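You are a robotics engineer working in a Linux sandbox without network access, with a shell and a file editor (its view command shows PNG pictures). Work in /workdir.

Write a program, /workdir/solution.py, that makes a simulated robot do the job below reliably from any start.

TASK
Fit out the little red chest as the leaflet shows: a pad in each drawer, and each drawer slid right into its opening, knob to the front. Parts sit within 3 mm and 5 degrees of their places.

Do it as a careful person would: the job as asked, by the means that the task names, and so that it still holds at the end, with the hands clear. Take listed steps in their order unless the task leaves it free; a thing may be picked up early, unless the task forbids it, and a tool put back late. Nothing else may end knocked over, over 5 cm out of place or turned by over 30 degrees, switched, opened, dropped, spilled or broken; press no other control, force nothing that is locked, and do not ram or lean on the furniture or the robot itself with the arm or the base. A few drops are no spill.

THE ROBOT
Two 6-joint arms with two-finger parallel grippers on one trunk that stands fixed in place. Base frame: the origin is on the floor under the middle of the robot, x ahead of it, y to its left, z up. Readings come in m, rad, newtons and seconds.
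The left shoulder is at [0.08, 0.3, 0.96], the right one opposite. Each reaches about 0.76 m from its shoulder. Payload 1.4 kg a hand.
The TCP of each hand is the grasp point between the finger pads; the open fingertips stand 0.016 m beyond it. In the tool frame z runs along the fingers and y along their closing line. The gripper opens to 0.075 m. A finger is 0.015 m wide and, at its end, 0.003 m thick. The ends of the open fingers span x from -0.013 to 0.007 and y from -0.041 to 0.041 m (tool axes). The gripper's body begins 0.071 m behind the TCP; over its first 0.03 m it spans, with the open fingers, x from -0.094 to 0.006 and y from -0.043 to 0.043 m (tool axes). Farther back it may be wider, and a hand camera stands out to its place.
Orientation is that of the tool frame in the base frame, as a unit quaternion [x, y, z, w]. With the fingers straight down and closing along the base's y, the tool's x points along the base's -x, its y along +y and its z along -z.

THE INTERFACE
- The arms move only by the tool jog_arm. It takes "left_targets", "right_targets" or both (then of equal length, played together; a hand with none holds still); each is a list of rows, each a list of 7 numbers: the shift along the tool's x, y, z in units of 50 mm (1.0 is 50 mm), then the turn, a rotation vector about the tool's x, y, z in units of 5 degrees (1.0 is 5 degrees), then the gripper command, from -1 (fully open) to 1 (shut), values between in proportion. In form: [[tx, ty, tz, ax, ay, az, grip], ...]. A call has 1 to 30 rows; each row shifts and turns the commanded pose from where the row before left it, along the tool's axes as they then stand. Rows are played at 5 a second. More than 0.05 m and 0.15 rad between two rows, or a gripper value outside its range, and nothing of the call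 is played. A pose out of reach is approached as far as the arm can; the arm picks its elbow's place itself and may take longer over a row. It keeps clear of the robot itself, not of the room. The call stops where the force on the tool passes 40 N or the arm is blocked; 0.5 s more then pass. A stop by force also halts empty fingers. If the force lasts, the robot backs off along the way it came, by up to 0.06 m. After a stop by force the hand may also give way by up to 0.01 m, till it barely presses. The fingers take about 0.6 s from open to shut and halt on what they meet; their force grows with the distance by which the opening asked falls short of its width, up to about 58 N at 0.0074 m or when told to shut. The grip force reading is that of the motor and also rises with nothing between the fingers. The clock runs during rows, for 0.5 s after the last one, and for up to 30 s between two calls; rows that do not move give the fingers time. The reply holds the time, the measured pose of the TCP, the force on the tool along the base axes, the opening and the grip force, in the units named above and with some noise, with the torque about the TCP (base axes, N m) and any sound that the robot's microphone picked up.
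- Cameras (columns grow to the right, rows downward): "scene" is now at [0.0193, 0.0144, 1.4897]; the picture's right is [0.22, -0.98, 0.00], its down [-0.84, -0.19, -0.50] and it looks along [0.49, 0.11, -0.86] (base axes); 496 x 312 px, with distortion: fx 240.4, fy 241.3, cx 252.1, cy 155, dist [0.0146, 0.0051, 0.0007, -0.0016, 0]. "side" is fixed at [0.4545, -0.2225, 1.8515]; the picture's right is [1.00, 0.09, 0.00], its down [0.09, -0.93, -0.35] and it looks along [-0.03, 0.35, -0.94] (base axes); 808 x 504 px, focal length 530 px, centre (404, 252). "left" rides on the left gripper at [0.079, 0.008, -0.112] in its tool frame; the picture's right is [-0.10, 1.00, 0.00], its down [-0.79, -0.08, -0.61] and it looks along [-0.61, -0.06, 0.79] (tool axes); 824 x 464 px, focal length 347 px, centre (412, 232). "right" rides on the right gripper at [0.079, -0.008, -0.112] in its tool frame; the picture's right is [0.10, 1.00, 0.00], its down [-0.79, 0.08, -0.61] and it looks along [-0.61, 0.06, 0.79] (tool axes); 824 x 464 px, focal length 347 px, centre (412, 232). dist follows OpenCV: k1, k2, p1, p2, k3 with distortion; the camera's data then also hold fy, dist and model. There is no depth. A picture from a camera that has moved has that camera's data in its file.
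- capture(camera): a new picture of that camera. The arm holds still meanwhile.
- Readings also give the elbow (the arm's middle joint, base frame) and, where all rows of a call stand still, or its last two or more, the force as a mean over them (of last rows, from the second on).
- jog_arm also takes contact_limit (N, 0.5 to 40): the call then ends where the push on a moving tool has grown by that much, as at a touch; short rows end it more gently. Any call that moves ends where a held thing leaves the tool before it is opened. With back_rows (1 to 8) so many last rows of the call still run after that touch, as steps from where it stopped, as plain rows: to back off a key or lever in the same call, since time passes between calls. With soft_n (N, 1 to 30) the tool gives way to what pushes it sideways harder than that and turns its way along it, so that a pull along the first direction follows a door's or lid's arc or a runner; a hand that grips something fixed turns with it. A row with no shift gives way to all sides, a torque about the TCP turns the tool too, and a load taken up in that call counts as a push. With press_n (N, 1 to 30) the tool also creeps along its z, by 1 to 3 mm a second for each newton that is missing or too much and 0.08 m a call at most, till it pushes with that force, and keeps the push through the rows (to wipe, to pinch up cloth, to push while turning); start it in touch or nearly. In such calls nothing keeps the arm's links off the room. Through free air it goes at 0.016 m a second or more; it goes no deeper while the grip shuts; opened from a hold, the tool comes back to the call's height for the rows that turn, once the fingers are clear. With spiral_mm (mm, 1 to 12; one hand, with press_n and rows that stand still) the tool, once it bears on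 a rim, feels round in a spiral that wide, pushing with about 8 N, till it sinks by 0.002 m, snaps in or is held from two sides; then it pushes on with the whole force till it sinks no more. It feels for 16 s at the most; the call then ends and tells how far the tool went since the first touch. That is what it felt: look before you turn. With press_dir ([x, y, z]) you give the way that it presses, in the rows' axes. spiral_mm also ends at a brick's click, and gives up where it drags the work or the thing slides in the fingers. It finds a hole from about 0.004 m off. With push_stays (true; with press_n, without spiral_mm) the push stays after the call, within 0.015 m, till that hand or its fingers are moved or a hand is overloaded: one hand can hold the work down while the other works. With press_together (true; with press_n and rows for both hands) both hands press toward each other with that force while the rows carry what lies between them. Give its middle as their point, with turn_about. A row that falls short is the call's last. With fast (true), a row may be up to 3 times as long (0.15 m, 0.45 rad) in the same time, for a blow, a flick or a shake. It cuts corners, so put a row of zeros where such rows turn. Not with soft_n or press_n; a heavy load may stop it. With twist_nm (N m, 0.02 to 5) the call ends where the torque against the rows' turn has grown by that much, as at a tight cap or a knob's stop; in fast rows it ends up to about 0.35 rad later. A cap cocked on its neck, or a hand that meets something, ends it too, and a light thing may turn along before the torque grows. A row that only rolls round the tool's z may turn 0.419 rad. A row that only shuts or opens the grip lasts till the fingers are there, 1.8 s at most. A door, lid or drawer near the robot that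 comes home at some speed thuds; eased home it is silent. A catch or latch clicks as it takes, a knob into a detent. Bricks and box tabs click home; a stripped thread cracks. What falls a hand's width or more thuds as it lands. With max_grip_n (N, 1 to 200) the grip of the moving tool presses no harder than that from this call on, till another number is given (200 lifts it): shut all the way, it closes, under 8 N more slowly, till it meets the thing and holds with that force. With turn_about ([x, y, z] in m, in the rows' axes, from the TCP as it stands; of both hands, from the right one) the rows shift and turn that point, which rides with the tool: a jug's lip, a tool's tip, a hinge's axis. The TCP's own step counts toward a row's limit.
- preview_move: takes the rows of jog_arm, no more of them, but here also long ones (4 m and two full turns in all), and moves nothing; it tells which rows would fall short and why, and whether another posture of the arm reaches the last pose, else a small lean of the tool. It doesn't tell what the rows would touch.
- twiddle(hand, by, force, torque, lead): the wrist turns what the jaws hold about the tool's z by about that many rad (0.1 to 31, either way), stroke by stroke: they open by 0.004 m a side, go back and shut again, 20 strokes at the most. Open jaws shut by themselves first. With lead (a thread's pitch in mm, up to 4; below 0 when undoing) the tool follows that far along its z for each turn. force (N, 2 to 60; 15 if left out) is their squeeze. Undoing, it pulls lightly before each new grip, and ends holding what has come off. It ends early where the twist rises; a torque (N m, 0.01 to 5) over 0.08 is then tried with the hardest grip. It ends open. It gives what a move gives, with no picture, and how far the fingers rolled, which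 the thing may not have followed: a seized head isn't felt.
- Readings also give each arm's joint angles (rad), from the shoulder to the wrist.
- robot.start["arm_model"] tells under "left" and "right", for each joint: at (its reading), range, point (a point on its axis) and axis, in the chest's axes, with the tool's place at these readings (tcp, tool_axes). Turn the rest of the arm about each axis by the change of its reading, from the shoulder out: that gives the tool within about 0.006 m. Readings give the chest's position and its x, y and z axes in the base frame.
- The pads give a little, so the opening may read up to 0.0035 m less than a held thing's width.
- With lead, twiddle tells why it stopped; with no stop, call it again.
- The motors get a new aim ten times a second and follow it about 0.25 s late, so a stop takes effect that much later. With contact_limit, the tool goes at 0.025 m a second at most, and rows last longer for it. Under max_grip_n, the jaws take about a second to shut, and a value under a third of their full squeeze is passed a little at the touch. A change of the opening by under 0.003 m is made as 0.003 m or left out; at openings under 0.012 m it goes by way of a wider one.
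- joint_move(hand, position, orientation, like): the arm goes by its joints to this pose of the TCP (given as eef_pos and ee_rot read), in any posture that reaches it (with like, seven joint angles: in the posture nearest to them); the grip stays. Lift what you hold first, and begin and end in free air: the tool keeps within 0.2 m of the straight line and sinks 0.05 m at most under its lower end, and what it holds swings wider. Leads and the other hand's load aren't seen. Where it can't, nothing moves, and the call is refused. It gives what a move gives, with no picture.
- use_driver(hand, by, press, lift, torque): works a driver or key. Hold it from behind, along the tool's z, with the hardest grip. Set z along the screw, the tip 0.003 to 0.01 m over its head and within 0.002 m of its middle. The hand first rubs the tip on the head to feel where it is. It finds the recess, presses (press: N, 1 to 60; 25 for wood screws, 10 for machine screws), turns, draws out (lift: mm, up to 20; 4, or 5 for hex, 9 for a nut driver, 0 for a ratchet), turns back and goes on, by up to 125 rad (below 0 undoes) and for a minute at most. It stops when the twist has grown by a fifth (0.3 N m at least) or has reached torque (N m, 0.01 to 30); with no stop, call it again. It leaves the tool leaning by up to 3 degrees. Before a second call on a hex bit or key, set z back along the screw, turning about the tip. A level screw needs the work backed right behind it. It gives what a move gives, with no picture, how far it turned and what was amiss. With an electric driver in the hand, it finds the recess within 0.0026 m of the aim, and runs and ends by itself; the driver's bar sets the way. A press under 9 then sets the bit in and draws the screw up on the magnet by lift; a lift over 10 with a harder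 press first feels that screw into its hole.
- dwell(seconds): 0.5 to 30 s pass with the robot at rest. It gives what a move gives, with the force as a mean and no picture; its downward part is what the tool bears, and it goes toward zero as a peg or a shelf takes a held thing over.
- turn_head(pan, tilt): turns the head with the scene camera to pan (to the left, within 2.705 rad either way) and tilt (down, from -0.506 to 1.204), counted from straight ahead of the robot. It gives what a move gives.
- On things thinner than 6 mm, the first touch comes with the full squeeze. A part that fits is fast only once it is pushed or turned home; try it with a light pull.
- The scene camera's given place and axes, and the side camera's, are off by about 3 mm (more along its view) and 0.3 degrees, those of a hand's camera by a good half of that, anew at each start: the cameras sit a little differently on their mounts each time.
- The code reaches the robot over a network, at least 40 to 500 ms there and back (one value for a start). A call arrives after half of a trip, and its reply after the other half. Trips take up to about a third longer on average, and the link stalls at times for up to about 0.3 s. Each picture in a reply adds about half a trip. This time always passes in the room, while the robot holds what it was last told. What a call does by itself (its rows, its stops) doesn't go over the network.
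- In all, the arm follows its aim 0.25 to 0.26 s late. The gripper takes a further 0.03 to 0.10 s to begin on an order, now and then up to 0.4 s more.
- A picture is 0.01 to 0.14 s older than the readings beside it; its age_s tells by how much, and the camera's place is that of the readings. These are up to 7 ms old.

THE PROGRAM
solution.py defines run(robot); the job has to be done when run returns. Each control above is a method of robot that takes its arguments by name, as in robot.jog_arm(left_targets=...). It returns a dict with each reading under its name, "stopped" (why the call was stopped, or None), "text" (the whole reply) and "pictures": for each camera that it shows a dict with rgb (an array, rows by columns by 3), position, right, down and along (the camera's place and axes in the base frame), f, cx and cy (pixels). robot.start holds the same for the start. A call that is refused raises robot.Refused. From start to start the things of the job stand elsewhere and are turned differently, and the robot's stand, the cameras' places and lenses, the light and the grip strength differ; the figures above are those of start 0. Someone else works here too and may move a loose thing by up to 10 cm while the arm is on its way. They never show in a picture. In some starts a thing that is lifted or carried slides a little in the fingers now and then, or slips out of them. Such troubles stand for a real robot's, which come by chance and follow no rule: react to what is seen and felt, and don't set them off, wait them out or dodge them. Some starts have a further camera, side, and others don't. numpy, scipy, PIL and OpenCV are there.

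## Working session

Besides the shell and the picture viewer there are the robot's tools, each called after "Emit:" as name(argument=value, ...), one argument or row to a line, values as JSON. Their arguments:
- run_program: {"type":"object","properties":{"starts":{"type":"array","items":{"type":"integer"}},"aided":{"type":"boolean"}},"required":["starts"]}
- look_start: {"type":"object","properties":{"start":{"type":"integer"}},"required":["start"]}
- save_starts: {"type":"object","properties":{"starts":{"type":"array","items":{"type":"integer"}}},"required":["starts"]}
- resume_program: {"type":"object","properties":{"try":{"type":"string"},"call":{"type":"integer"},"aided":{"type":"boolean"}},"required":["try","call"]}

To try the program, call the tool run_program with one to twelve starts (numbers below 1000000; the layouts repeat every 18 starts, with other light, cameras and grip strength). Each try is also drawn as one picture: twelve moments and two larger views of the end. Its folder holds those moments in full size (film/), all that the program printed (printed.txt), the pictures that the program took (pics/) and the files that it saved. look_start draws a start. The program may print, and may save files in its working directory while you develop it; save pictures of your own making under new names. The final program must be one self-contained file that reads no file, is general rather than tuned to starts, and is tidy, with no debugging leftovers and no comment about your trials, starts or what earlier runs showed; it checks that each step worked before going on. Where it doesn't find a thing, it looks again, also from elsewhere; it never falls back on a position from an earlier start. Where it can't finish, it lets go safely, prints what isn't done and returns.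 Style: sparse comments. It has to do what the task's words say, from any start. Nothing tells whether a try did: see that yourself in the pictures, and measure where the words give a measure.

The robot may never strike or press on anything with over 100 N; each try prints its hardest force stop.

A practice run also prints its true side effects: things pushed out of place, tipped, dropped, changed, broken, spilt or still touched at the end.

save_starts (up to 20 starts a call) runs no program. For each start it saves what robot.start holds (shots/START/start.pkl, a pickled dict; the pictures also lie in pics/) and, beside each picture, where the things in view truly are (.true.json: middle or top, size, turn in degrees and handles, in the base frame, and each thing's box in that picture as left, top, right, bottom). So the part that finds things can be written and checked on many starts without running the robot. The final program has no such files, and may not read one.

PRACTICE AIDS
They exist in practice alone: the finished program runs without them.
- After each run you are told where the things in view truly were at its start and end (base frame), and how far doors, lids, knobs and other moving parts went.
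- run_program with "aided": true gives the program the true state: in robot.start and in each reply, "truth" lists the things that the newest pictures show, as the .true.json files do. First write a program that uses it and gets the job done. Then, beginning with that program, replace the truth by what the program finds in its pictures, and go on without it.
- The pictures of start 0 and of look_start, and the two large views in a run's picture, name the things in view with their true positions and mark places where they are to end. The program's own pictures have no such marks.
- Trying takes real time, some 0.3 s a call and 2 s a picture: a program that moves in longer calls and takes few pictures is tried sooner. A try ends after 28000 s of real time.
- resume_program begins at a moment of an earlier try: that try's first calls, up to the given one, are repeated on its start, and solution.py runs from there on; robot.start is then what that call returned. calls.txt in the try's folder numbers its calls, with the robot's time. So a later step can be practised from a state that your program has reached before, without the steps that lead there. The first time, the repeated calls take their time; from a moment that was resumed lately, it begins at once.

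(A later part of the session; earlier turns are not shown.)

```bash
cd /workdir; cat src/i_fitter.py
```

```text
# ---------------------------------------------------------------- planning

BLOCKED, FLUSH = 2.5, 0.0015


def cheapest(cost):
    return np.unravel_index(np.argmin(cost), cost.shape)


def bulk(path, opening):
    return placed(path, hand_balls(opening)).reshape(-1, 4)


class Fitter(Handler):
    """Chooses the next action from the map alone, so that it can go on from whatever has happened."""

    def __init__(self, robot):
        super().__init__(robot)
        self.reserved, self.fixed = [], []

    def crowding(self, balls, *but):
        """Cost of each row of balls for the parts that are in its way, or nearly."""
        cost = np.zeros(balls.shape[:-2])
        for thing in self.world.things(*but):
            distance = thing.distance(balls)
            cost += np.where(distance > 0.004, 40 * np.maximum(0.014 - distance, 0),
                             np.inf if thing in self.fixed else BLOCKED)
        return cost

    def effort(self, paths, opening, *but, margin=0.0):
        """Cost, for each arm, of each path of tool poses; infinite where that arm can't follow it."""
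        cost = np.full((2,) + paths.shape[:-3], np.inf)
        margin -= 0.0015 * min(self.stuck, 4)
        for arm, own in zip(self.arms, cost):
            q, slack = arm.joints(paths)
            good = slack.min(-1) > 0.04 + 5 * margin
            if good.any():
                balls = arm.balls(q[good], opening).reshape(good.sum(), -1, 4)
                free = (self.world.room(balls) > 0.007 + margin) & (self.world.headroom(balls) > 0.003)
                strain = 3 * np.maximum(0.22 - slack.min(-1)[good], 0)
                own[good] = np.where(free, strain + self.crowding(balls, *but), np.inf)
            for snag in arm.snags:
                way, angle = gap(paths, snag)
                own += 0.7 * ((way < 0.03) & (angle < 0.2)).any(-1)
        return cost + self.whim(cost.shape)

    def grasping(self, thing, places, margin=0.0):
        """Cost of each grasp of the thing at each place, for each arm."""
        paths = descent(places[:, None] @ GRASPS[thing.kind])
        return GRASP_COSTS + self.effort(paths, OPENING[thing.kind], thing, margin=margin)

    def spacing(self, thing, places, solids):
        """Distance of the thing at each place from these balls, seen from above."""
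        points = apply(places, grid(*np.linspace(-SHAPES[thing.kind].half, SHAPES[thing.kind].half, 4).T, [0]))
        balls = np.vstack([np.zeros((1, 4)), *solids])
        balls = balls[balls[:, 2] - balls[:, 3] < TABLE + 0.045]
        distance, index = cKDTree(balls[:, :2]).query(points[..., :2])
        return (distance - balls[index, 3]).min(-1)

    def berths(self, thing, places):
        """Cost of leaving the thing at each place."""
        world = self.world
        others = [placed(other.T, outline(other.kind)) for other in world.things(thing)]
        space = np.minimum(self.spacing(thing, places, others + self.reserved[-1:]), world.footing(thing.kind, places))
        good = (space > 0.02) & (world.room(placed(places, outline(thing.kind))) > 0.035)
        unwelcome = self.spacing(thing, places, self.reserved) < 0.025
        return np.where(good, 15 * np.maximum(0.045 - space, 0) + 1.2 * unwelcome, np.inf)

    def places(self, thing):
        places = grid(np.arange(0.24, 0.64, 0.035), np.arange(-0.5, 0.5, 0.035), np.arange(12) * np.pi / 6)
        places = on_table(*(places + self.random.uniform(-0.5, 0.5, places.shape) * (0.02, 0.02, 0.5)).T)
        return places[self.berths(thing, places) < np.inf]

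    def dragging(self, thing):
        """Rows of drags: the place it leads to, what it sweeps, hand poses, opening, shifts, and cost by arm and pose."""
        rows, rim = [], outline(thing.kind)
        # A part that already touches another may slide along it.
        rim = rim - (0, 0, 0, np.clip(0.006 - self.world.clearance(placed(thing.T, rim), thing), 0, 0.0065))
        for hands, opening, shifts, moves in gestures(thing.kind, bool(thing.inside)):
            steps = np.concatenate([shifts[:, :1] + 0.045 * UP, shifts], 1)
            awkward = 0.3 * (1 + hands[:, 2, 2]) + 0.4 * bool(rows)
            awkward += 8 * abs(hands[:, 1, 3] + 0.016 * hands[:, 1, 2]) + (opening > SHUT) * (1 - abs(hands[:, 0, 1])) * 4
            first = self.effort(thing.T @ pose(p=steps[0, :2]) @ hands[:, None], opening, thing) + awkward
            best = np.argsort(first)[:, :12].ravel()
            paths = thing.T @ pose(p=steps)[:, None] @ hands[best, None]
            costs = (self.effort(paths, opening, thing) + awkward[best]).transpose(1, 0, 2)
            for place, way, cost in zip(thing.T @ moves, shifts, costs):
                if cost.min() < np.inf:
                    swept = placed(np.linspace(thing.T, place, 9)[1:], rim).reshape(-1, 4)
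                    cost += self.crowding(swept, thing) + 6 * gap(place, thing.T)[0]
                    if self.world.room(swept) > 0.004:
                        rows.append((place, swept, hands[best], opening, way, cost))
        return rows

    def remoteness(self, thing, places):
        """Cost of places from which the thing has to be dragged further."""
        hands, opening, *_ = gestures(thing.kind, bool(thing.inside))[0]
        cost = self.effort(descent(places[:, None] @ hands), opening, thing).min((0, 2))
        cost[self.world.footing(thing.kind, places) < 0.005] = np.inf
        return cost + 20 * np.hypot(places[:, 0, 3] - 0.4, np.maximum(abs(places[:, 1, 3]) - 0.3, 0))

    def make_room(self, balls, *but):
        """Move one part out of the way of these balls; returns whether there was one."""
        self.reserved.append(balls)
        parts = [part for part in self.world.things(self.world.chest, *but) if part.distance(balls) <= 0.004]
        if parts:
            self.fixed += but
            self.bring(parts[self.random.integers(len(parts)) if self.stuck else 0], rest=lambda grasps: 0.0)
        return bool(parts)

    def bring(self, thing, goal=np.inf, rest=lambda grasps: np.inf):
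        """Take the next step towards holding the thing by a grasp that the goal allows, or leaving it at rest.

        goal is the cost of going on with each arm and grasp; rest gives that of each place.
        Returns the arm and the grasp's number once the thing is held in such a way.
        """
        now = self.grasping(thing, thing.T[None])[:, 0]
        holding, places = np.broadcast_to(goal, now.shape), None
        if (now + goal).min() > 1.3:
            drags = [] if askew(thing.T) else self.dragging(thing)
            places = np.array([drag[0] for drag in drags] + list(self.places(thing)))
            grasps = self.grasping(thing, places, 0.005)
            grasps[grasps >= BLOCKED] = np.inf
            berths = self.berths(thing, places) + 1.5 * gap(places, thing.T)[0]
            for _ in range(3):
                lying = berths + np.minimum(rest(grasps), 1 + (grasps + holding[:, None]).min((0, 2)))
                holding = np.minimum(goal, (grasps + lying[:, None]).min(1))
            costs = np.array([drag[-1].min() for drag in drags]) + 1.5
            onward = lying[:len(drags)]
            if drags and min(onward.min(), (now + holding).min()) == np.inf:
                onward = self.remoteness(thing, places[:len(drags)])
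            if drags and (costs + onward).min() < (now + holding).min():
                place, swept, hands, opening, shifts, cost = drags[np.argmin(costs + onward)]
                a, h = cheapest(cost)
                if not self.make_room(np.vstack([swept, bulk(thing.T @ pose(p=shifts) @ hands[h], opening)]), thing):
                    self.drag(self.arms[a], thing, hands[h], opening, shifts, place)
                return None
        a, g = cheapest(now + holding)
        if (now + holding)[a, g] == np.inf:
            raise NoWay(f"no way to handle the {thing.kind} part")
        grasp = GRASPS[thing.kind][g]
        if self.make_room(bulk(descent(thing.T @ grasp), OPENING[thing.kind]), thing):
            return None
        self.pick(self.arms[a], thing, grasp)
        if holding[a, g] == np.broadcast_to(goal, now.shape)[a, g]:
            return a, g
        self.put(self.arms[a], places[np.argmin(grasps[a, :, g] + lying)])
        return None

    def supply(self, cell):
        """Work towards a pad in this cell's drawer."""
        drawer = self.world.drawers[cell]
        rivals = [other for other, kind in zip(self.world.drawers, PADS) if kind == PADS[cell] and not other.inside]
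        pads = sorted((part for part in self.world.parts if part.kind == PADS[cell]),
                      key=lambda pad: sum(gap(pad.T, other.T)[0] * (1 if other is drawer else -1) for other in rivals))
        paths = drawer.T @ FILLINGS[:, [0, 1, 3]] @ GRASPS[PADS[cell]][:, None, None]
        for pad in pads:
            cost = self.effort(paths, 0.06, drawer, pad)
            with contextlib.suppress(NoWay):
                if cost.min() > 0.7:
                    self.bring(drawer, rest=lambda grasps: 3 * np.sort(grasps, 2)[..., :4].mean(2).min(0))
                elif held := self.bring(pad, np.where(cost < BLOCKED, cost, np.inf).min(2)):
                    self.fill(self.arms[held[0]], drawer, FILLINGS[cost[held].argmin()])
                return
        raise NoWay(f"no way to get a pad into the {drawer.kind} drawer")

    def seat(self, drawer):
        hands = pointing(*grid(np.arange(12) * np.pi / 6, (0.2, 0.45, 0.7), (0, 1.57, -1.57)).T)
        paths = drawer.T @ tamping(drawer.inside[0][1]) @ hands[:, None]
        cost = self.effort(paths, SHUT, drawer) + hands[:, 2, 2]
        a, h = cheapest(cost)
        if not self.make_room(bulk(paths[h], SHUT), drawer):
            self.tamp(self.arms[a], drawer, hands[h])

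    def level(self, part):
        """Work towards a fallen part lying flat: tip it back, lift it off, or take away what it leans on."""
        if abs(part.T[2, 0]) > 0.85:
            way, landing = toppling(part.kind, part.T)
            paths, swept = way @ TOPPLE_HANDS[:, None], placed(landing, outline(part.kind))
            cost = self.effort(paths, SHUT, part) + TOPPLE_HANDS[:, 2, 2]
            a, h = cheapest(cost)
            if cost[a, h] < np.inf:
                if not self.make_room(np.vstack([swept, bulk(paths[h], SHUT)]), part):
                    self.topple(self.arms[a], part, TOPPLE_HANDS[h])
                return
        if self.grasping(part, part.T[None]).min() < BLOCKED:
            self.bring(part, rest=lambda grasps: 0.0)
        elif not self.make_room(placed(part.T, outline(part.kind) + (0, 0, 0, 0.006)), part):
            part.lose()
            raise NoWay(f"no way to lift the {part.kind} part")

    def access(self, chests, cell, margin=0.0):
        """Cost of sliding this cell's drawer into the chest at these poses, by arm, pose, grasp and side."""
        world = self.world
        ways = chests[:, None, None] @ SLIDINGS[cell][:, [0, 4, -1]]
        paths = ways[:, None] @ GRASPS["teal"][:SLIDING_GRASPS, None, None]
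        but = world.chest, world.drawers[cell]
        cost = self.effort(paths, 0.068, *but, margin=margin)
        pokes = self.effort(chests[:, None, None] @ poking(cell, 0.04), SHUT, *world.things(), margin=margin)
        return cost + pokes.min((0, 2))[:, None, None]

    def corridor(self, chest):
        return placed(chest, grid(np.linspace(-0.07, 0.07, 8), np.linspace(-0.18, -0.05, 8), [0.02], [0.01]))

    def turn_chest(self, cell):
        """Search for pushes after which the chest's front can be reached, and make the first."""
        world, chest = self.world, self.world.chest
        parts, verge = world.things(chest), np.clip(world.footing("chest", chest.T[None])[0] / 2, 0.001, 0.015)

        def final(states, margin):
            """Cost of the chest staying at these poses."""
            cost = np.max([self.access(states, c, margin).min((0, 2, 3)) for c in range(cell, 4)], 0)
            return np.minimum(cost, 1.5) + np.where(cost < np.inf, 0, np.inf)

        def standing(states):
            return (world.footing("chest", states) > verge) & (world.room(placed(states, outline("chest"))) > 0.012)

        def hit(balls):
            return np.array([part.distance(balls) <= 0.004 for part in parts], bool)

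        goals = on_table(*grid(np.arange(0.26, 0.64, 0.03), np.arange(-0.4, 0.4, 0.03), np.arange(24) * np.pi / 12).T)
        goals = goals[standing(goals)]
        entries = goals[:, None] @ np.array([SLIDINGS[c, 0, i] for c in (0, 3) for i in (0, -1)]) @ GRASPS["teal"][0]
        goals = goals[np.any([arm.joints(entries)[1].min(1) > 0.1 for arm in self.arms], 0)]
        goals = goals[world.room(self.corridor(goals)) > 0.035]
        if not len(goals):
            raise NoWay("no place for the chest")
        goals = cKDTree(np.c_[goals[:, :2, 3] / 0.035, goals[:, :2, 0] / 0.35])

        moves = pushed(PUSH_TWISTS, 1.0)
        hands = np.stack([PUSH_FRAMES @ shift(-0.016), moves @ PUSH_FRAMES], 1)[:, None] @ PUSH_HANDS[:, :, None]
        beam, best = [(0.0, chest.T, [], np.zeros(len(parts), bool))], (np.inf, None)
        for _ in range(18):
            grown = []
            for cost, state, plan, moved in beam:
                after = state @ moves
                efforts = PUSH_COSTS + self.effort(state @ hands, SHUT, *world.things(), margin=0.004)
                for stroke in np.flatnonzero(standing(after) & (efforts.min((0, 2)) < np.inf)):
                    a, h = cheapest(efforts[:, stroke])
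                    going_on = bool(plan) and plan[-1][0] == stroke and efforts[plan[-1][1], stroke, plan[-1][2]] < 1
                    a, h = plan[-1][1:3] if going_on else (a, h)
                    balls = np.vstack([bulk(state @ hands[stroke, h], SHUT),
                                       placed(after[stroke], outline("chest") + (0, 0, 0, 0.006))])
                    now = moved | hit(balls)
                    price = (0.4 if going_on else 1.0) + efforts[a, stroke, h] + 1.2 * (now.sum() - moved.sum())
                    price += 15 * max(min(np.hypot(*(after[stroke, :3, 3] - arm.base)[:2]) for arm in self.arms) - 0.5, 0)
                    grown.append((cost + price, after[stroke], plan + [(stroke, a, h, balls)], now))
            if not grown:
                break
            states = np.array([node[1] for node in grown])
            costs = np.array([node[0] for node in grown])
            to_go = goals.query(np.c_[states[:, :2, 3] / 0.035, states[:, :2, 0] / 0.35])[0]
            for i in [i for i in np.argsort(costs) if to_go[i] < 0.8 and costs[i] < best[0]][:25]:
                total = costs[i] + 2 * final(states[i, None], 0.008)[0]
                if total < best[0]:
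                    best = total, grown[i]
            beam, taken = [], set()
            for i in np.argsort(costs + 0.9 * to_go):
                key = tuple(np.round(np.r_[states[i, :2, 3] / 0.02, yaw_of(states[i]) / 0.2]))
                if key not in taken and len(beam) < 14 and costs[i] + 0.4 * to_go[i] + 0.4 < best[0]:
                    beam.append(grown[i])
                    taken.add(key)
        if best[1] is None:
            raise NoWay("no way to push the chest round")
        _, state, plan, _ = best[1]
        count = 1 + (len(plan) > 1 and plan[1][:3] == plan[0][:3])
        self.reserved += [np.vstack([self.corridor(state)] + [step[3] for step in plan])]
        if not self.make_room(np.vstack([step[3] for step in plan[:count]])):
            stroke, a, h, _ = plan[0]
            self.push(self.arms[a], stroke, h, count)

    def fetch(self):
        """Bring in a part that lies out of reach, before the chest comes to stand in the way."""
        before = self.stuck
        for part in self.world.parts:
            if self.grasping(part, part.T[None]).min() == np.inf:
                for stuck in (before, 3):
                    self.stuck = stuck
                    with contextlib.suppress(NoWay):
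                        self.bring(part, rest=lambda grasps: 3 * grasps.min((0, 2)))
                        return True
                self.stuck = before
        return False

    def install(self, cell):
        """Work towards this cell's drawer being in the chest."""
        world, chest, drawer = self.world, self.world.chest, self.world.drawers[cell]
        cost = self.access(chest.T[None], cell)[:, 0]
        if cost.min() == np.inf:
            return self.fetch() or self.turn_chest(cell)
        self.reserved.append(self.corridor(chest.T))
        a, g, side = cheapest(cost)
        way = chest.T @ SLIDINGS[cell, side]
        if self.make_room(np.vstack([bulk(way @ GRASPS[drawer.kind][g], 0.068),
                                     *placed(way, outline(drawer.kind) + (0, 0, 0, 0.006))]), drawer):
            return
        goal = np.full((2, len(GRASP_COSTS)), np.inf)
        goal[:, :SLIDING_GRASPS] = np.where(cost < BLOCKED, cost, np.inf).min(2)
        if held := self.bring(drawer, goal):
            self.slide(self.arms[held[0]], cell, SLIDINGS[cell, cost[held].argmin()])

    def close(self, cell):
        world = self.world
        paths = world.chest.T @ poking(cell, world.out[cell])
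        cost = self.effort(paths, SHUT, world.chest)
        a, style = cheapest(cost)
        if cost.min() == np.inf:
            self.turn_chest(cell)
        elif not self.make_room(bulk(paths[style], SHUT)):
            self.poke(self.arms[a], cell, style)

    def advance(self):
        """Do the next thing that the job needs; returns False when nothing is left."""
        world, cell = self.world, len(self.world.out)
        self.reserved, self.fixed = [], [world.chest]
        if fallen := [part for part in world.parts if askew(part.T)]:
            self.level(fallen[0])
        elif world.out and max(world.out) > FLUSH:
            self.close(int(np.argmax(world.out)))
        elif cell == 4:
            return False
        elif not self.front_known:
            self.find_front()
        elif not world.drawers[cell].inside:
            if self.access(world.chest.T[None], cell).min() < np.inf:
                self.reserved.append(self.corridor(world.chest.T))
            self.reserved.append(np.zeros((0, 4)))
            self.supply(cell)
        elif not world.drawers[cell].seated():
            self.seat(world.drawers[cell])
        else:
            self.install(cell)
        return True

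    def set_down(self, arm):
        """Put the load on a free spot nearby, away from whatever has gone missing."""
        world, thing = self.world, arm.load
        view = self.head_view(*HEAD[0])
        self.review(view)
        self.find(view, LEVEL)
        self.reserved = [np.array([[*lost.last[:3, 3], 0.14] for lost in self.missing()]).reshape(-1, 4)]
        places = np.concatenate([[flat(thing.last), flat(arm.pose @ arm.held)], self.places(thing)])
        cost = self.effort(descent(places @ inv(arm.held)), OPENING[thing.kind])[self.arms.index(arm)]
        cost += self.berths(thing, places).clip(0, 9) + 3 * gap(places, arm.pose @ arm.held)[0]
        for i in np.argsort(cost)[:3]:
            if cost[i] < np.inf and arm.load and not arm.empty():
                with contextlib.suppress(Trouble):
                    self.put(arm, places[i])
        if arm.load:
            self.let_go(arm)

    def free_hands(self):
        """Let go safely of whatever is held, and park the arms."""
        arm, load = self.busy, self.busy and self.busy.load
        if arm:
            if load and not arm.empty():
                self.withdraw(arm, 0.02)
                self.set_down(arm)
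            if self.missing() or self.setbacks > 1:
                self.withdraw(arm, max(TABLE + 0.14 - arm.pose[2, 3], 0.02))
        for arm in self.arms:
            if arm is self.busy or abs(arm.q - PARK).max() > 0.2:
                self.park(arm)
        if load in self.missing():
            self.seek(load)
            self.free_hands()

    def work(self):
        troubles = 0
        for _ in range(120):
            try:
                self.free_hands()
                if troubles > 20:
                    return
                self.survey()
                if not self.advance():
                    return
                self.setbacks, self.stuck = max(self.setbacks - 1, 0), 0
            except (Trouble, ValueError, self.robot.Refused) as trouble:
                print("Looking again:", trouble)
                troubles += 1
                self.setbacks += 1
                self.stuck += isinstance(trouble, NoWay)
                if troubles > 24:
                    return

    def left_undone(self):
        world = self.world
        for cell, drawer in enumerate(world.drawers):
            if not drawer.seated():
                yield f"no pad is seated in the {drawer.kind} drawer"
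            if cell >= len(world.out) or world.out[cell] > FLUSH:
                yield f"the {drawer.kind} drawer isn't home in its opening"


def run(robot):
    fitter = Fitter(robot)
    fitter.work()
    with contextlib.suppress(Trouble, ValueError, robot.Refused):
        fitter.free_hands()
    undone = "; ".join(fitter.left_undone())
    print(f"Not done: {undone}" if undone else "Each drawer has its pad and is home")
```

```bash
cd /workdir; cat src/a_geometry.py src/b_shapes.py src/e_world.py src/f_motions.py
```

```text
"""Fits out the drawer chest: a pad into each drawer, each drawer into its opening.

The head camera maps the table. A hand camera measures each part against its known shape just
before it is handled, so that the arm's own errors drop out. The chest is pushed round if its
front can't be reached. Frames of things: origin under the middle, y from front to back, z up.
"""
import contextlib
import functools
import itertools

import cv2
import numpy as np
from scipy.spatial import cKDTree
from scipy.spatial.transform import Rotation

TABLE = 0.74
SIDE = {"left": 1.0, "right": -1.0}
UP = np.array([0.0, 0.0, 1.0])


# ---------------------------------------------------------------- poses

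def pose(R=np.eye(3), p=(0.0, 0.0, 0.0)):
    T = np.zeros(np.broadcast_shapes(np.shape(R)[:-2], np.shape(p)[:-1]) + (4, 4))
    T[..., :3, :3], T[..., :3, 3], T[..., 3, 3] = R, p, 1
    return T


def shift(x=0.0, y=0.0, z=0.0):
    return pose(p=np.stack(np.broadcast_arrays(x, y, z), -1))


def about(axis, angle):
    T = pose(p=np.zeros(np.shape(angle) + (3,)))
    i, j = (axis + 1) % 3, (axis + 2) % 3
    T[..., i, i] = T[..., j, j] = np.cos(angle)
    T[..., j, i], T[..., i, j] = np.sin(angle), -np.sin(angle)
    return T


rx, ry, rz = (functools.partial(about, axis) for axis in range(3))


def inv(T):
    R = np.swapaxes(T[..., :3, :3], -1, -2)
    return pose(R, -(R @ T[..., :3, 3:])[..., 0])


def apply(T, points):
    return np.asarray(points) @ np.swapaxes(T[..., :3, :3], -1, -2) + T[..., None, :3, 3]


def rotvec(T):
    return Rotation.from_matrix(T[..., :3, :3]).as_rotvec()


def from_vector(v):
    return pose(Rotation.from_rotvec(v[3:]).as_matrix(), v[:3])


def to_vector(T):
    return np.concatenate([T[..., :3, 3], rotvec(T)], -1)


def on_table(x, y, yaw):
    return shift(x, y, TABLE) @ rz(yaw)


def yaw_of(T):
    return np.arctan2(T[..., 1, 0] - T[..., 0, 1], T[..., 0, 0] + T[..., 1, 1])


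def flat(T):
    return on_table(T[0, 3], T[1, 3], yaw_of(T))


def askew(T):
    """Whether a thing at T lies on something else than the table."""
    return bool(T[2, 2] < np.cos(0.13) or T[2, 3] > TABLE + 0.013)


def turned(T):
    return T @ rz(np.pi)


def raised(T, height):
    return shift(z=height) @ T


def facing(T, like):
    return turned(T) if T[:3, 1] @ like[:3, 1] < 0 else T


def wrap(a):
    return (a + np.pi) % (2 * np.pi) - np.pi


def gap(A, B):
    """Distance and angle between two poses."""
    cos = ((A[..., :3, :3] * B[..., :3, :3]).sum((-1, -2)) - 1) / 2
    return np.linalg.norm(A[..., :3, 3] - B[..., :3, 3], axis=-1), np.arccos(np.clip(cos, -1, 1))


def grid(*axes):
    return np.stack(np.meshgrid(*axes, indexing="ij"), -1).reshape(-1, len(axes))

# ---------------------------------------------------------------- shapes

# Colours of top and side faces, relative to the grey of the table top.
COLOURS = {
    "red": ((0.94, 0.56, 0.59), (0.36, 0.03, 0.06)), "gold": ((1.5, 1.2, 0.55), (0.62, 0.47, 0.06)),
    "teal": ((0.9, 1.43, 1.33), (0.28, 0.68, 0.58)), "yellow": ((1.6, 1.52, 1.04), (0.79, 0.7, 0.26)),
    "pink": ((1.72, 1.31, 1.46), (0.84, 0.5, 0.58)), "purple": ((1.4, 1.27, 1.58), (0.63, 0.5, 0.68)),
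    "cream": ((1.52, 1.45, 1.3), (0.84, 0.77, 0.66)), "black": ((0.28, 0.26, 0.26), (0.14, 0.12, 0.11)),
    "lining": ((1.35, 1.33, 1.33), (1.16, 1.13, 1.1)), "bevel": ((0.28, 0.26, 0.26),) * 2,
}
# The leaflet's order: lower left, lower right, upper left, upper right.
DRAWERS = ("teal", "yellow", "pink", "purple")
PADS = ("black", "black", "cream", "cream")
CELL_X, CELL_Z, CELL_HALF, CELL_HEIGHT = 0.03075, (0.020, 0.0555), 0.02875, 0.0315
FRONT = -0.047


class Shape:
    """A thing made of coloured boxes (colour, x0, x1, y0, y1, z0, z1 in mm)."""

    def __init__(self, half, height, boxes):
        self.half, self.height, self.boxes = np.array(half), height, boxes
        self.colour = np.array([COLOURS[b[0]] for b in boxes])
        limits = np.array([b[1:] for b in boxes]).reshape(-1, 3, 2) / 1000
        self.lo, self.hi = limits.min(2), limits.max(2)
        points, along = [], []
        for box, lo, hi in zip(boxes, self.lo, self.hi):
            for axis in np.flatnonzero(hi - lo > 0.0135):
                spans = list(zip(lo, hi))
                spans[axis] = np.linspace(lo[axis] + 0.003, hi[axis] - 0.003,
                                          int((hi - lo)[axis] / 0.004))
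                points.append(grid(*spans))
                along.append(np.tile(np.eye(3)[axis], (len(points[-1]), 1)))
        edges = np.hstack([np.vstack(points), np.vstack(along)])
        edges = edges[np.unique(np.round(edges / 0.001), axis=0, return_index=True)[1]]
        self.edge, self.edge_along = edges[:, :3], edges[:, 3:]


def chest_shape():
    boxes = [("gold", -60.5, 60.5, -44, 44, 0, 16), ("red", -63.5, 63.5, 43, 47, 16, 91)]
    boxes += [("red", x - 2, x + 2, -47, 47, 16, 91) for x in (-61.5, 0, 61.5)]
    boxes += [("red", -63.5, 63.5, -47, 47, z, z + 4) for z in (16, 51.5, 87)]
    for s in (-1, 1):
        boxes += [("gold", s * 53.8, s * 55.2, -39.2, 39.2, 90, 91.1),
                  ("gold", -55.2, 55.2, s * 37.8, s * 39.2, 90, 91.1)]
    return Shape((0.0635, 0.047), 0.091, boxes)


def drawer_shape(colour):
    boxes = [("lining", -25, 25, -42, 42, 1, 3), (colour, -28, 28, -45, 45, 0, 1),
             ("gold", -5.5, 5.5, -60, -54, 9.5, 20.5), ("gold", -3, 3, -54, -45, 12, 18)]
    for s in (-1, 1):
        boxes += [(colour, s * 25.1, s * 28, -45, 45, 0, 30),
                  (colour, -28, 28, s * 42.1, s * 45, 0, 30),
                  ("lining", s * 25, s * 25.1, -42, 42, 3, 29.9),
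                  ("lining", -25, 25, s * 42, s * 42.1, 3, 29.9)]
    return Shape((0.028, 0.045), 0.030, boxes)


def pad_shape(colour, width=None):
    if colour == "black":
        boxes = [("black", 24.2, -39.4, 39.4, 1.6, 20.2), ("black", 22.6, -41, 41, 1.6, 20.2),
                 ("bevel", 22.6, -39.4, 39.4, 1.6, 21.8)]
    else:
        boxes = [("cream", 24.5, -40.5, 40.5, 0, 13), ("cream", 23.5, -41.5, 41.5, 0, 13)]
        boxes += [("cream", 23, y - 8.9, y + 8.9, 13, 20.5) for y in (-31.1, -10.4, 10.4, 31.1)]
    squeeze = 500 * width / boxes[0][1] if width else 1.0
    return Shape((0.0245, 0.0415), 0.022, [(name, -x * squeeze, x * squeeze, *rest) for name, x, *rest in boxes])


class Shapes(dict):
    """Shapes by kind. The pads are foam: (colour, width) is one that is squeezed to that width."""

    def __missing__(self, kind):
        return self.setdefault(kind, pad_shape(*kind))


SHAPES = Shapes(chest=chest_shape(), **{c: drawer_shape(c) for c in DRAWERS}, **{c: pad_shape(c) for c in PADS})


def cast(origin, rays, items):
    """Distance and expected colour along rays, for items given as (kind, pose)."""
    depth = np.full(len(rays), np.inf)
    colour = np.ones((len(rays), 3))
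    for kind, T in items:
        shape = SHAPES[kind]
        o = apply(inv(T), origin)[0]
        d = rays @ T[:3, :3] + 1e-12
        a, b = (shape.lo.min(0) - o) / d, (shape.hi.max(0) - o) / d
        near = np.flatnonzero(np.minimum(a, b).max(1) < np.maximum(a, b).min(1))
        d = d[near]
        a, b = (shape.lo - o) / d[:, None], (shape.hi - o) / d[:, None]
        enter = np.minimum(a, b)
        t = enter.max(2)
        t[(t > np.maximum(a, b).min(2)) | (t < 0)] = np.inf
        box = t.argmin(1)
        t = t.min(1)
        hit = np.flatnonzero(t < depth[near])
        axis = enter[hit, box[hit]].argmax(1)
        lit = np.clip(-np.sign(d[hit, axis]) * T[2, axis], 0, 1)[:, None] ** 2
        shade = np.ones(len(hit))
        if kind == "chest":
            p = o + t[hit, None] * d[hit]
            inside = (abs(p[:, 0]) < 0.06) & (abs(p[:, 1]) < 0.0469) & (abs(p[:, 2] - 0.0535) < 0.034)
            shade[inside] = (0.6 + 0.2 * lit[inside, 0]) * np.exp((FRONT - p[inside, 1]) / 0.04)
            lit[inside] = 0
        top, side = shape.colour[box[hit]].transpose(1, 0, 2)
        depth[near[hit]] = t[hit]
        colour[near[hit]] = (lit * top + (1 - lit) * side) * shade[:, None]
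    return depth, colour


# ---------------------------------------------------------------- the table and what is on it

STEP = 0.01
GROUND = grid(np.arange(80) * STEP + 0.1, np.arange(160) * STEP - 0.8)
WITHIN_REACH = np.hypot(GROUND[:, 0] - 0.06, abs(GROUND[:, 1]) - 0.3) < 0.85


def home(cell):
    return shift(CELL_X * (-1, 1)[cell % 2], FRONT + 0.045, CELL_Z[cell // 2])


def corners(kind, T, margin=0.0):
    if kind == "leaflet":
        w, h = LEAFLET_SIZE
        board = apply(rx(np.pi / 2 - LEAFLET_LEAN), grid((-w / 2, w / 2), (0, h), [0.0]))
        return apply(T, np.vstack([board, grid((-w / 2, w / 2), [0.193], [0.0])]))
    return apply(T, grid(*zip(SHAPES[kind].lo.min(0) - margin, SHAPES[kind].hi.max(0) + margin)))


@functools.lru_cache(maxsize=None)
def outline(kind):
    """Small balls round a thing's sides."""
    (w, d), h = SHAPES[kind].half - 0.003, SHAPES[kind].height - 0.003
    heights = np.linspace(0.003, h, 4 if kind == "chest" else 2)
    balls = [grid((-w, w), np.linspace(-d, d, 7), heights, [0.003]),
             grid(np.linspace(-w, w, int(w / 0.007))[1:-1], (-d, d), heights, [0.003])]
    return np.vstack(balls + [[(0, -0.054, 0.015, 0.007)]] * (kind in DRAWERS))


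def box_distance(balls, T, half):
    """Least distance of each row of balls from a box."""
    top = T[2, 3] + abs(T[2, :3]) @ half
    low = (balls[..., 2] - balls[..., 3]).reshape(-1, balls.shape[-2]).min(0) < top + 0.04
    balls = balls[..., low, :]
    out = abs((balls[..., :3] - T[:3, 3].astype(np.float32)) @ T[:3, :3].astype(np.float32)) - np.float32(half)
    x, y, z = np.moveaxis(np.maximum(out, 0), -1, 0)
    return (np.sqrt(x * x + y * y + z * z) - balls[..., 3]).min(-1, initial=0.04)


class Thing:
    """A thing of the job, with what is inside it; T is None while it is held or its place is unknown."""

    def __init__(self, kind, last=None):
        self.kind, self.inside, self.T, self.last = kind, [], None, last

    def seated(self):
        return bool(self.inside) and np.allclose(self.inside[0][1], SEATED)

    def lose(self):
        self.last, self.T = self.T, None

    def squeezed(self, width):
        return Thing((self.kind, round(width, 4))) if self.kind in PADS else self

    def items(self, T=None):
        T = self.T if T is None else T
        return [(self.kind, T)] + [(kind, T @ place) for kind, place in self.inside]

    def distance(self, balls):
        found = []
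        for kind, T in self.items():
            shape = SHAPES[kind]
            if kind == self.kind or kind in DRAWERS:
                found.append(box_distance(balls, T @ shift(z=shape.height / 2), np.r_[shape.half, shape.height / 2]))
            if kind in DRAWERS:
                found.append(box_distance(balls, T @ shift(0, -0.0525, 0.015), np.array([0.006, 0.0075, 0.006])))
        return np.min(found, 0)


class World:
    """Where the leaflet, the chest and the loose parts are, and where the table top is bare."""

    def __init__(self):
        self.leaflet = self.ground = self.bare = None
        self.chest, self.drawers = Thing("chest"), [Thing(kind) for kind in DRAWERS]
        self.parts = self.drawers + [Thing(kind) for kind in PADS]
        self.out = []

    def set_in(self, cell, out):
        """Note that this cell's drawer is in the chest and stands out by so much."""
        self.out[cell:cell + 1] = [out]
        self.parts = [part for part in self.parts if part is not self.drawers[cell]]
        self.chest.inside = [item for i, out in enumerate(self.out)
                             for item in self.drawers[i].items(home(i) @ shift(y=-out))]

    def take_out(self, T):
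        """Note that the drawer set in last stands on the table after all."""
        drawer = self.drawers[len(self.out) - 1]
        drawer.T, self.out, self.parts = T, self.out[:-1], self.parts + [drawer]
        self.chest.inside = self.chest.inside[:2 * len(self.out)]

    def things(self, *but):
        return [thing for thing in [self.chest] + self.parts if thing.T is not None and thing not in but]

    def items(self, *but):
        return [item for thing in self.things(*but) for item in thing.items()]

    def spots(self, thing):
        """Where to look for a thing."""
        keep = WITHIN_REACH.copy()
        if self.leaflet is not None:
            local = apply(inv(self.leaflet), np.c_[GROUND, np.zeros(len(GROUND))])
            keep &= (local[:, 1] < -0.015) | (abs(local[:, 0]) > 0.225)
        if self.ground is not None:
            near = thing.last is not None and np.linalg.norm(GROUND - thing.last[:2, 3], axis=1) < 0.11
            keep &= (self.bare.ravel() > 0) | near
        return GROUND[keep]

    def map_ground(self, view):
        """Find how far each spot lies inside the bare table top; the job's things count as bare."""
        light, tint = tones(cv2.GaussianBlur(view.rgb, (0, 0), 0.7))
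        bare = (np.linalg.norm(tint, axis=2) < 0.035) & (light > -0.55) & (light < 0.4)
        bare = np.maximum(bare * view.open, 1 - view.beside([corners(*item, 0.008) for item in self.items()], 2))
        bare = view.sample(bare, view.project(np.c_[GROUND, np.full(len(GROUND), TABLE)])) > 0.7
        bare = bare.reshape(80, 160).astype(np.uint8)
        cells = np.round((np.vstack([corners(*item) for item in self.items()])[:, :2] - GROUND[0]) / STEP)
        known = cv2.fillConvexPoly(np.zeros_like(bare), cv2.convexHull(cells[:, ::-1].astype(np.int32)), 1)
        bare = cv2.morphologyEx(bare | known, cv2.MORPH_OPEN, np.ones((5, 5), np.uint8)) | known
        labels = cv2.connectedComponents(bare, connectivity=4)[1]
        bare = (labels == labels[known > 0][0]) & (cv2.distanceTransform(1 - known, cv2.DIST_L2, 5) * STEP < 0.14)
        self.ground = np.maximum(cv2.distanceTransform(bare.astype(np.uint8), cv2.DIST_L2, 5) * STEP, 0.03 * known)
        self.ground = self.ground.astype(np.float32)
        self.bare = cv2.dilate(np.float32(self.ground > 0), np.ones((7, 7), np.uint8))

    def footing(self, kind, places):
        """How far inside the bare table top a thing would stand at these places."""
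        cells = (corners(kind, places)[..., :2] - GROUND[0]) / STEP
        return View.sample(self.ground, cells[..., ::-1]).min(-1)

    def room(self, balls):
        """Distance of each row of balls from the robot's beam and shoulders, and from the leaflet."""
        x, y, z, r = np.moveaxis(balls, -1, 0)
        shoulder = np.sqrt((x - 0.06) ** 2 + (abs(y) - 0.3) ** 2 + (z - z.clip(0.88, 1.0)) ** 2) - r - 0.063
        found = np.minimum(box_distance(balls, shift(0.05, 0, 0.85), np.array([0.127, 0.43, 0.058])), shoulder.min(-1))
        if self.leaflet is not None:
            board = self.leaflet @ rx(np.pi / 2 - LEAFLET_LEAN) @ shift(0, LEAFLET_SIZE[1] / 2, -0.04)
            found = np.minimum(found, box_distance(balls, board, np.r_[np.divide(LEAFLET_SIZE, 2), 0.04] + 0.008))
        return found

    def headroom(self, balls):
        """Height of each row of balls over the table, or over what may lie beyond its bare part."""
        height = balls[..., 2] - balls[..., 3] - TABLE
        if self.ground is not None:
            cells = (balls[..., :2] - GROUND[0]) / STEP
            height = height - 0.05 * (1 - View.sample(self.bare, cells[..., ::-1]))
        return height.min(-1)

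    def overhang(self, kind, places):
        """Whether a part carried at these places is over another thing (1), close to that or not (0)."""
        w, d = SHAPES[kind].half
        balls = placed(places, grid((-w, w), (-d, 0, d), [0.0], [0.0]))
        balls[..., 2] = TABLE + 0.01
        return np.clip(1 - np.min([thing.distance(balls) for thing in self.things()], 0, initial=1) / 0.02, 0, 1)

    def clearance(self, balls, *but):
        return np.min([self.room(balls)] + [thing.distance(balls) for thing in self.things(*but)], 0)


# ---------------------------------------------------------------- the hand's paths round the things

SHUT = 0.002
PUSH_STEP = 0.04, 0.6
TIP = shift(0.003, 0, -0.016)


def grasp_pose(tips, end, lean, back):
    """The tool in a part's frame: fingers on its long sides, the camera facing that end of it."""
    sin, cos = np.sin(lean), np.cos(lean)
    at = shift(0, -end * (back + 0.010 * sin + 0.003 * cos), tips + 0.016 * cos + 0.003 * sin)
    return at @ tool(end * np.pi / 2, lean)


def grasp_poses(tips, *styles):
    return np.array([grasp_pose(tips, end, *style) for end in (1, -1) for style in styles + ((-0.3, -0.02),)])


GRASPS = {**dict.fromkeys(DRAWERS, grasp_poses(0.007, (0.55, 0.03), (0.75, 0.03), (0.3, 0.03),
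                                               (0.3, 0), (0.55, 0), (0, 0))),
          **dict.fromkeys(PADS, grasp_poses(0.0125, (0.3, 0), (0.55, 0), (0, 0),
                                            (0.72, 0), (0.3, 0.015), (0.55, 0.015)))}
GRASP_COSTS = np.tile(np.r_[0.03 * np.arange(6), 0.4], 2)
OPENING = {**dict.fromkeys(DRAWERS, 0.072), **dict.fromkeys(PADS, 0.066)}
SLIDING_GRASPS = 2


def descent(T):
    return np.stack([raised(T, 0.035), T], -3)


def filling(end):
    """A pad's poses in its drawer's frame: one end dips in and finds its wall, then the other follows."""
    inside, depth, pitch = np.array([(0.01, -0.018, 0.2), (0.01, 0.008, 0.2), (-0.005, 0.008, 0.2),
                                     (-0.007, 0.006, 0)]).T
    return shift(0, end * (0.042 - inside), 0.030 - depth) @ rx(-end * pitch) @ shift(y=-end * 0.0415)


FILLINGS = np.array([filling(end) @ rz(yaw) for end in (1, -1) for yaw in (0, np.pi)])


def tamping(place):
    """The fingertips' way in a drawer's frame, from the raised part of a pad that lies there to its seat."""
    rise = place[2, :2] + place[:2, 3]
    spot = np.r_[rise / abs(rise).max() * (0.012, 0.026), 0.022]
    start, seat = apply(place, spot)[0], apply(SEATED, spot)[0]
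    beyond = seat - np.r_[0.007 * rise / np.linalg.norm(rise), 0]
    return pose(p=np.array([start + 0.025 * UP, start - 0.003 * UP, np.r_[beyond[:2], start[2] - 0.008],
                            beyond - 0.006 * UP]))


def sliding(cell, side):
    """A drawer's poses in the chest's frame: a lower corner enters first and settles into the cell's."""
    wall, depth, floor, yaw, pitch = np.array([
        (0.005, -0.022, 0.006, 0.13, 0.12), (0.005, -0.008, 0.005, 0.13, 0.12), (0.005, 0.005, 0.005, 0.13, 0.12),
        (0.001, 0.005, -0.001, 0.13, 0.12), (-0.0015, 0.009, -0.001, 0.13, 0.1), (-0.001, 0.015, -0.001, 0.04, 0.05),
        (0.0007, 0.053, 0.0003, 0, 0)]).T
    corner = home(cell) @ shift(side * (CELL_HALF - wall), depth - 0.045, floor)
    return corner @ rz(side * yaw) @ rx(pitch) @ shift(-side * 0.028, -0.045)


SLIDINGS = np.array([[sliding(cell, side) for side in (1, -1)] for cell in range(4)])


def poking(cell, out):
    """The tool's poses in the chest's frame as the edge of the shut fingers pushes a knob home."""
    fingers = tool(np.pi / 2, np.array([[0.6], [0.78]])) @ shift(0.016, 0, -0.0085)
    return home(cell) @ shift(0, np.array([-out - 0.014, 0.006]) - 0.060, 0.015) @ fingers


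def pointing(yaw, lean, roll):
    """The tool with the tip of its shut fingers at the origin."""
    return tool(yaw, lean) @ rz(roll) @ TIP


def drawer_hands(floor):
    """Tool poses in a drawer's frame with the fingertips on its floor and the rest clear of its walls."""
    styles = grid(np.arange(12) * np.pi / 6, (0.15, 0.35, 0.5, 0.62, 0.9), np.arange(8) * np.pi / 4)
    hands = raised(pointing(*styles.T), floor + 0.003)
    balls = placed(hands, hand_balls(SHUT))
    height = balls[..., 2] - balls[..., 3]
    within = np.where(height[..., None] < 0.033, balls[..., :2], 0)
    low, high = within.min(1), within.max(1)
    play = ((0.042, 0.07) - (high - low)) / 2
    good = (play > 0).all(1) & (height.min(1) > floor)
    return np.concatenate([(shift(*(play * (0, end) - (low + high) / 2).T) @ hands)[good] for end in (0, 1, -1)])


def pinch_hands():
    """Tool poses in a pad's frame that take it by one end, straight or a little askance."""
    hands = []
    for end, lean, yaw, tilt in grid((1, -1), (0.9, 0.7, 0.4, 0, -0.5), (0, 0.25, -0.25), (0, 0.2, -0.2)):
        tips = shift(0, -end * (0.031 - 0.02 * abs(yaw)), 0.009 + 0.03 * abs(tilt))
        hands.append(tips @ rz(end * np.pi / 2 + yaw) @ tool(0, lean) @ rx(tilt) @ shift(-0.003, 0, -0.016))
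    return np.array(hands)


def push_hands(height, top):
    """Tool poses that touch the plane x = 0, up to the height top, with the fingertips alone."""
    styles = grid((0, 0.6, -0.6, 1.15, -1.15), (0.3, 0.55, 0.85) + (1.15,) * (top < 0.03), np.arange(8) * np.pi / 4)
    hands = raised(pointing(*styles.T), height)
    x, _, z, r = np.moveaxis(placed(hands, hand_balls(SHUT)), -1, 0)
    low, high = (np.where(part, x + r, -1).max(1)
                 for part in (z < height + 0.014, (z > height + 0.034) & (z - r < top + 0.012)))
    return (shift(-low) @ hands)[(high < low - 0.005) & ((z - r).min(1) > 0.6 * height)]


def hook_hands():
    """Tool poses that reach over the chest and touch the top edge of the plane x = 0 from beyond it."""
    turns = pointing(*grid(np.pi + np.array((0, 0.4, -0.4, 0.8, -0.8)), (0.55, 0.68), [0]).T)
    return shift(-0.021 * turns[:, 0, 2] / turns[:, 2, 2] - 0.005 * abs(turns[:, 0, 1]), 0, 0.07) @ turns


def strokes(kind):
    """Spots to push at, in the middle and at both ends of each face, and how the thing then moves (vx, vy, turn)."""
    half, frames, twists = SHAPES[kind].half, [], []
    for face, end in itertools.product(range(4), (0, 1, -1)):
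        yaw, (depth, width) = face * np.pi / 2, np.roll(half, face)
        aside = end * (width - 0.011)
        turn = -aside / np.sum((0.75 * half + 0.006) ** 2)
        frames.append(rz(yaw) @ shift(-depth, aside))
        twists.append(np.r_[rz(yaw)[:2, 0], turn] / np.hypot(1 / PUSH_STEP[0], turn / PUSH_STEP[1]))
    return np.array(frames), np.array(twists)


def pushed(twist, share):
    vx, vy, turn = np.moveaxis(twist * np.asarray(share)[..., None], -1, 0)
    return rz(turn / 2) @ shift(vx * np.sinc(turn / 2 / np.pi), vy * np.sinc(turn / 2 / np.pi)) @ rz(turn / 2)


def chest_pushes():
    """Tool poses and costs by stroke and style. The open front is pushed at its plinth; hooks take a face's middle."""
    hands = np.concatenate([push_hands(0.026, 0.091), hook_hands()])
    hooked, (face, end) = hands[:, 2, 3] > 0.06, grid(range(4), range(3)).T[..., None]
    plinth = (face == 1) & ~hooked
    return raised(hands, -0.014 * plinth), hooked, np.where(hooked, np.where(end, np.inf, 0.2), 0.5 * plinth)


PUSH_HANDS, HOOKED, PUSH_COSTS = chest_pushes()
PUSH_FRAMES, PUSH_TWISTS = strokes("chest")
TOPPLE_HANDS = push_hands(0.04, 0.056)


def toppling(kind, T):
    """For a part on its side: the fingertips' way against its upper edge, and where it then comes to lie."""
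    shape = SHAPES[kind]
    frame = on_table(*apply(T, (0, 0, shape.height))[0, :2], np.arctan2(-T[1, 2], -T[0, 2]))
    way = frame @ shift(np.array([-0.014, -0.014, 0.035]), 0, np.array([0.035, 0, 0]))
    return way, facing(frame @ shift(shape.height + shape.half[0]), T)


@functools.lru_cache(maxsize=None)
def gestures(kind, filled):
    """Ways to move a part over the table, in its frame: tool poses, opening, the hand's shifts, the part's moves.

    A drawer is drawn from inside, and not sideways, which would tip it; a pad is pinched at one end, or nudged.
    """
    angle, length = grid(np.arange(16) * np.pi / 8, (0.03, 0.05, 0.075, 0.1, 0.13, 0.16, 0.2)).T
    angle, length = (a[(abs(np.cos(angle)) < 0.75) | (kind in PADS)] for a in (angle, length))
    ways = np.c_[np.cos(angle), np.sin(angle), 0 * angle]
    slack = 1 / (abs(ways[:, :2]) / (0.012, 0.025)).max(1) if kind in DRAWERS and not filled else 0.0
    draws = np.linspace(0, ways.T * (length + slack + 0.006), 3).transpose(2, 0, 1), pose(p=ways * length[:, None])
    if kind in DRAWERS:
        return [(drawer_hands(0.025 if filled else 0.005), SHUT, *draws)]
    found = [(pinch_hands(), WIDEST, *draws)]
    for frame, twist in zip(*strokes(kind)):
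        moves = pushed(twist, np.outer((0.7, 1.4), (0, 0.5, 1)))
        shifts = (moves @ frame @ shift(np.array((-0.012, 0.004, 0.004))) - frame)[..., :3, 3]
        found.append((frame @ push_hands(0.009, 0.022), SHUT, shifts, moves[:, -1]))
    return found
```

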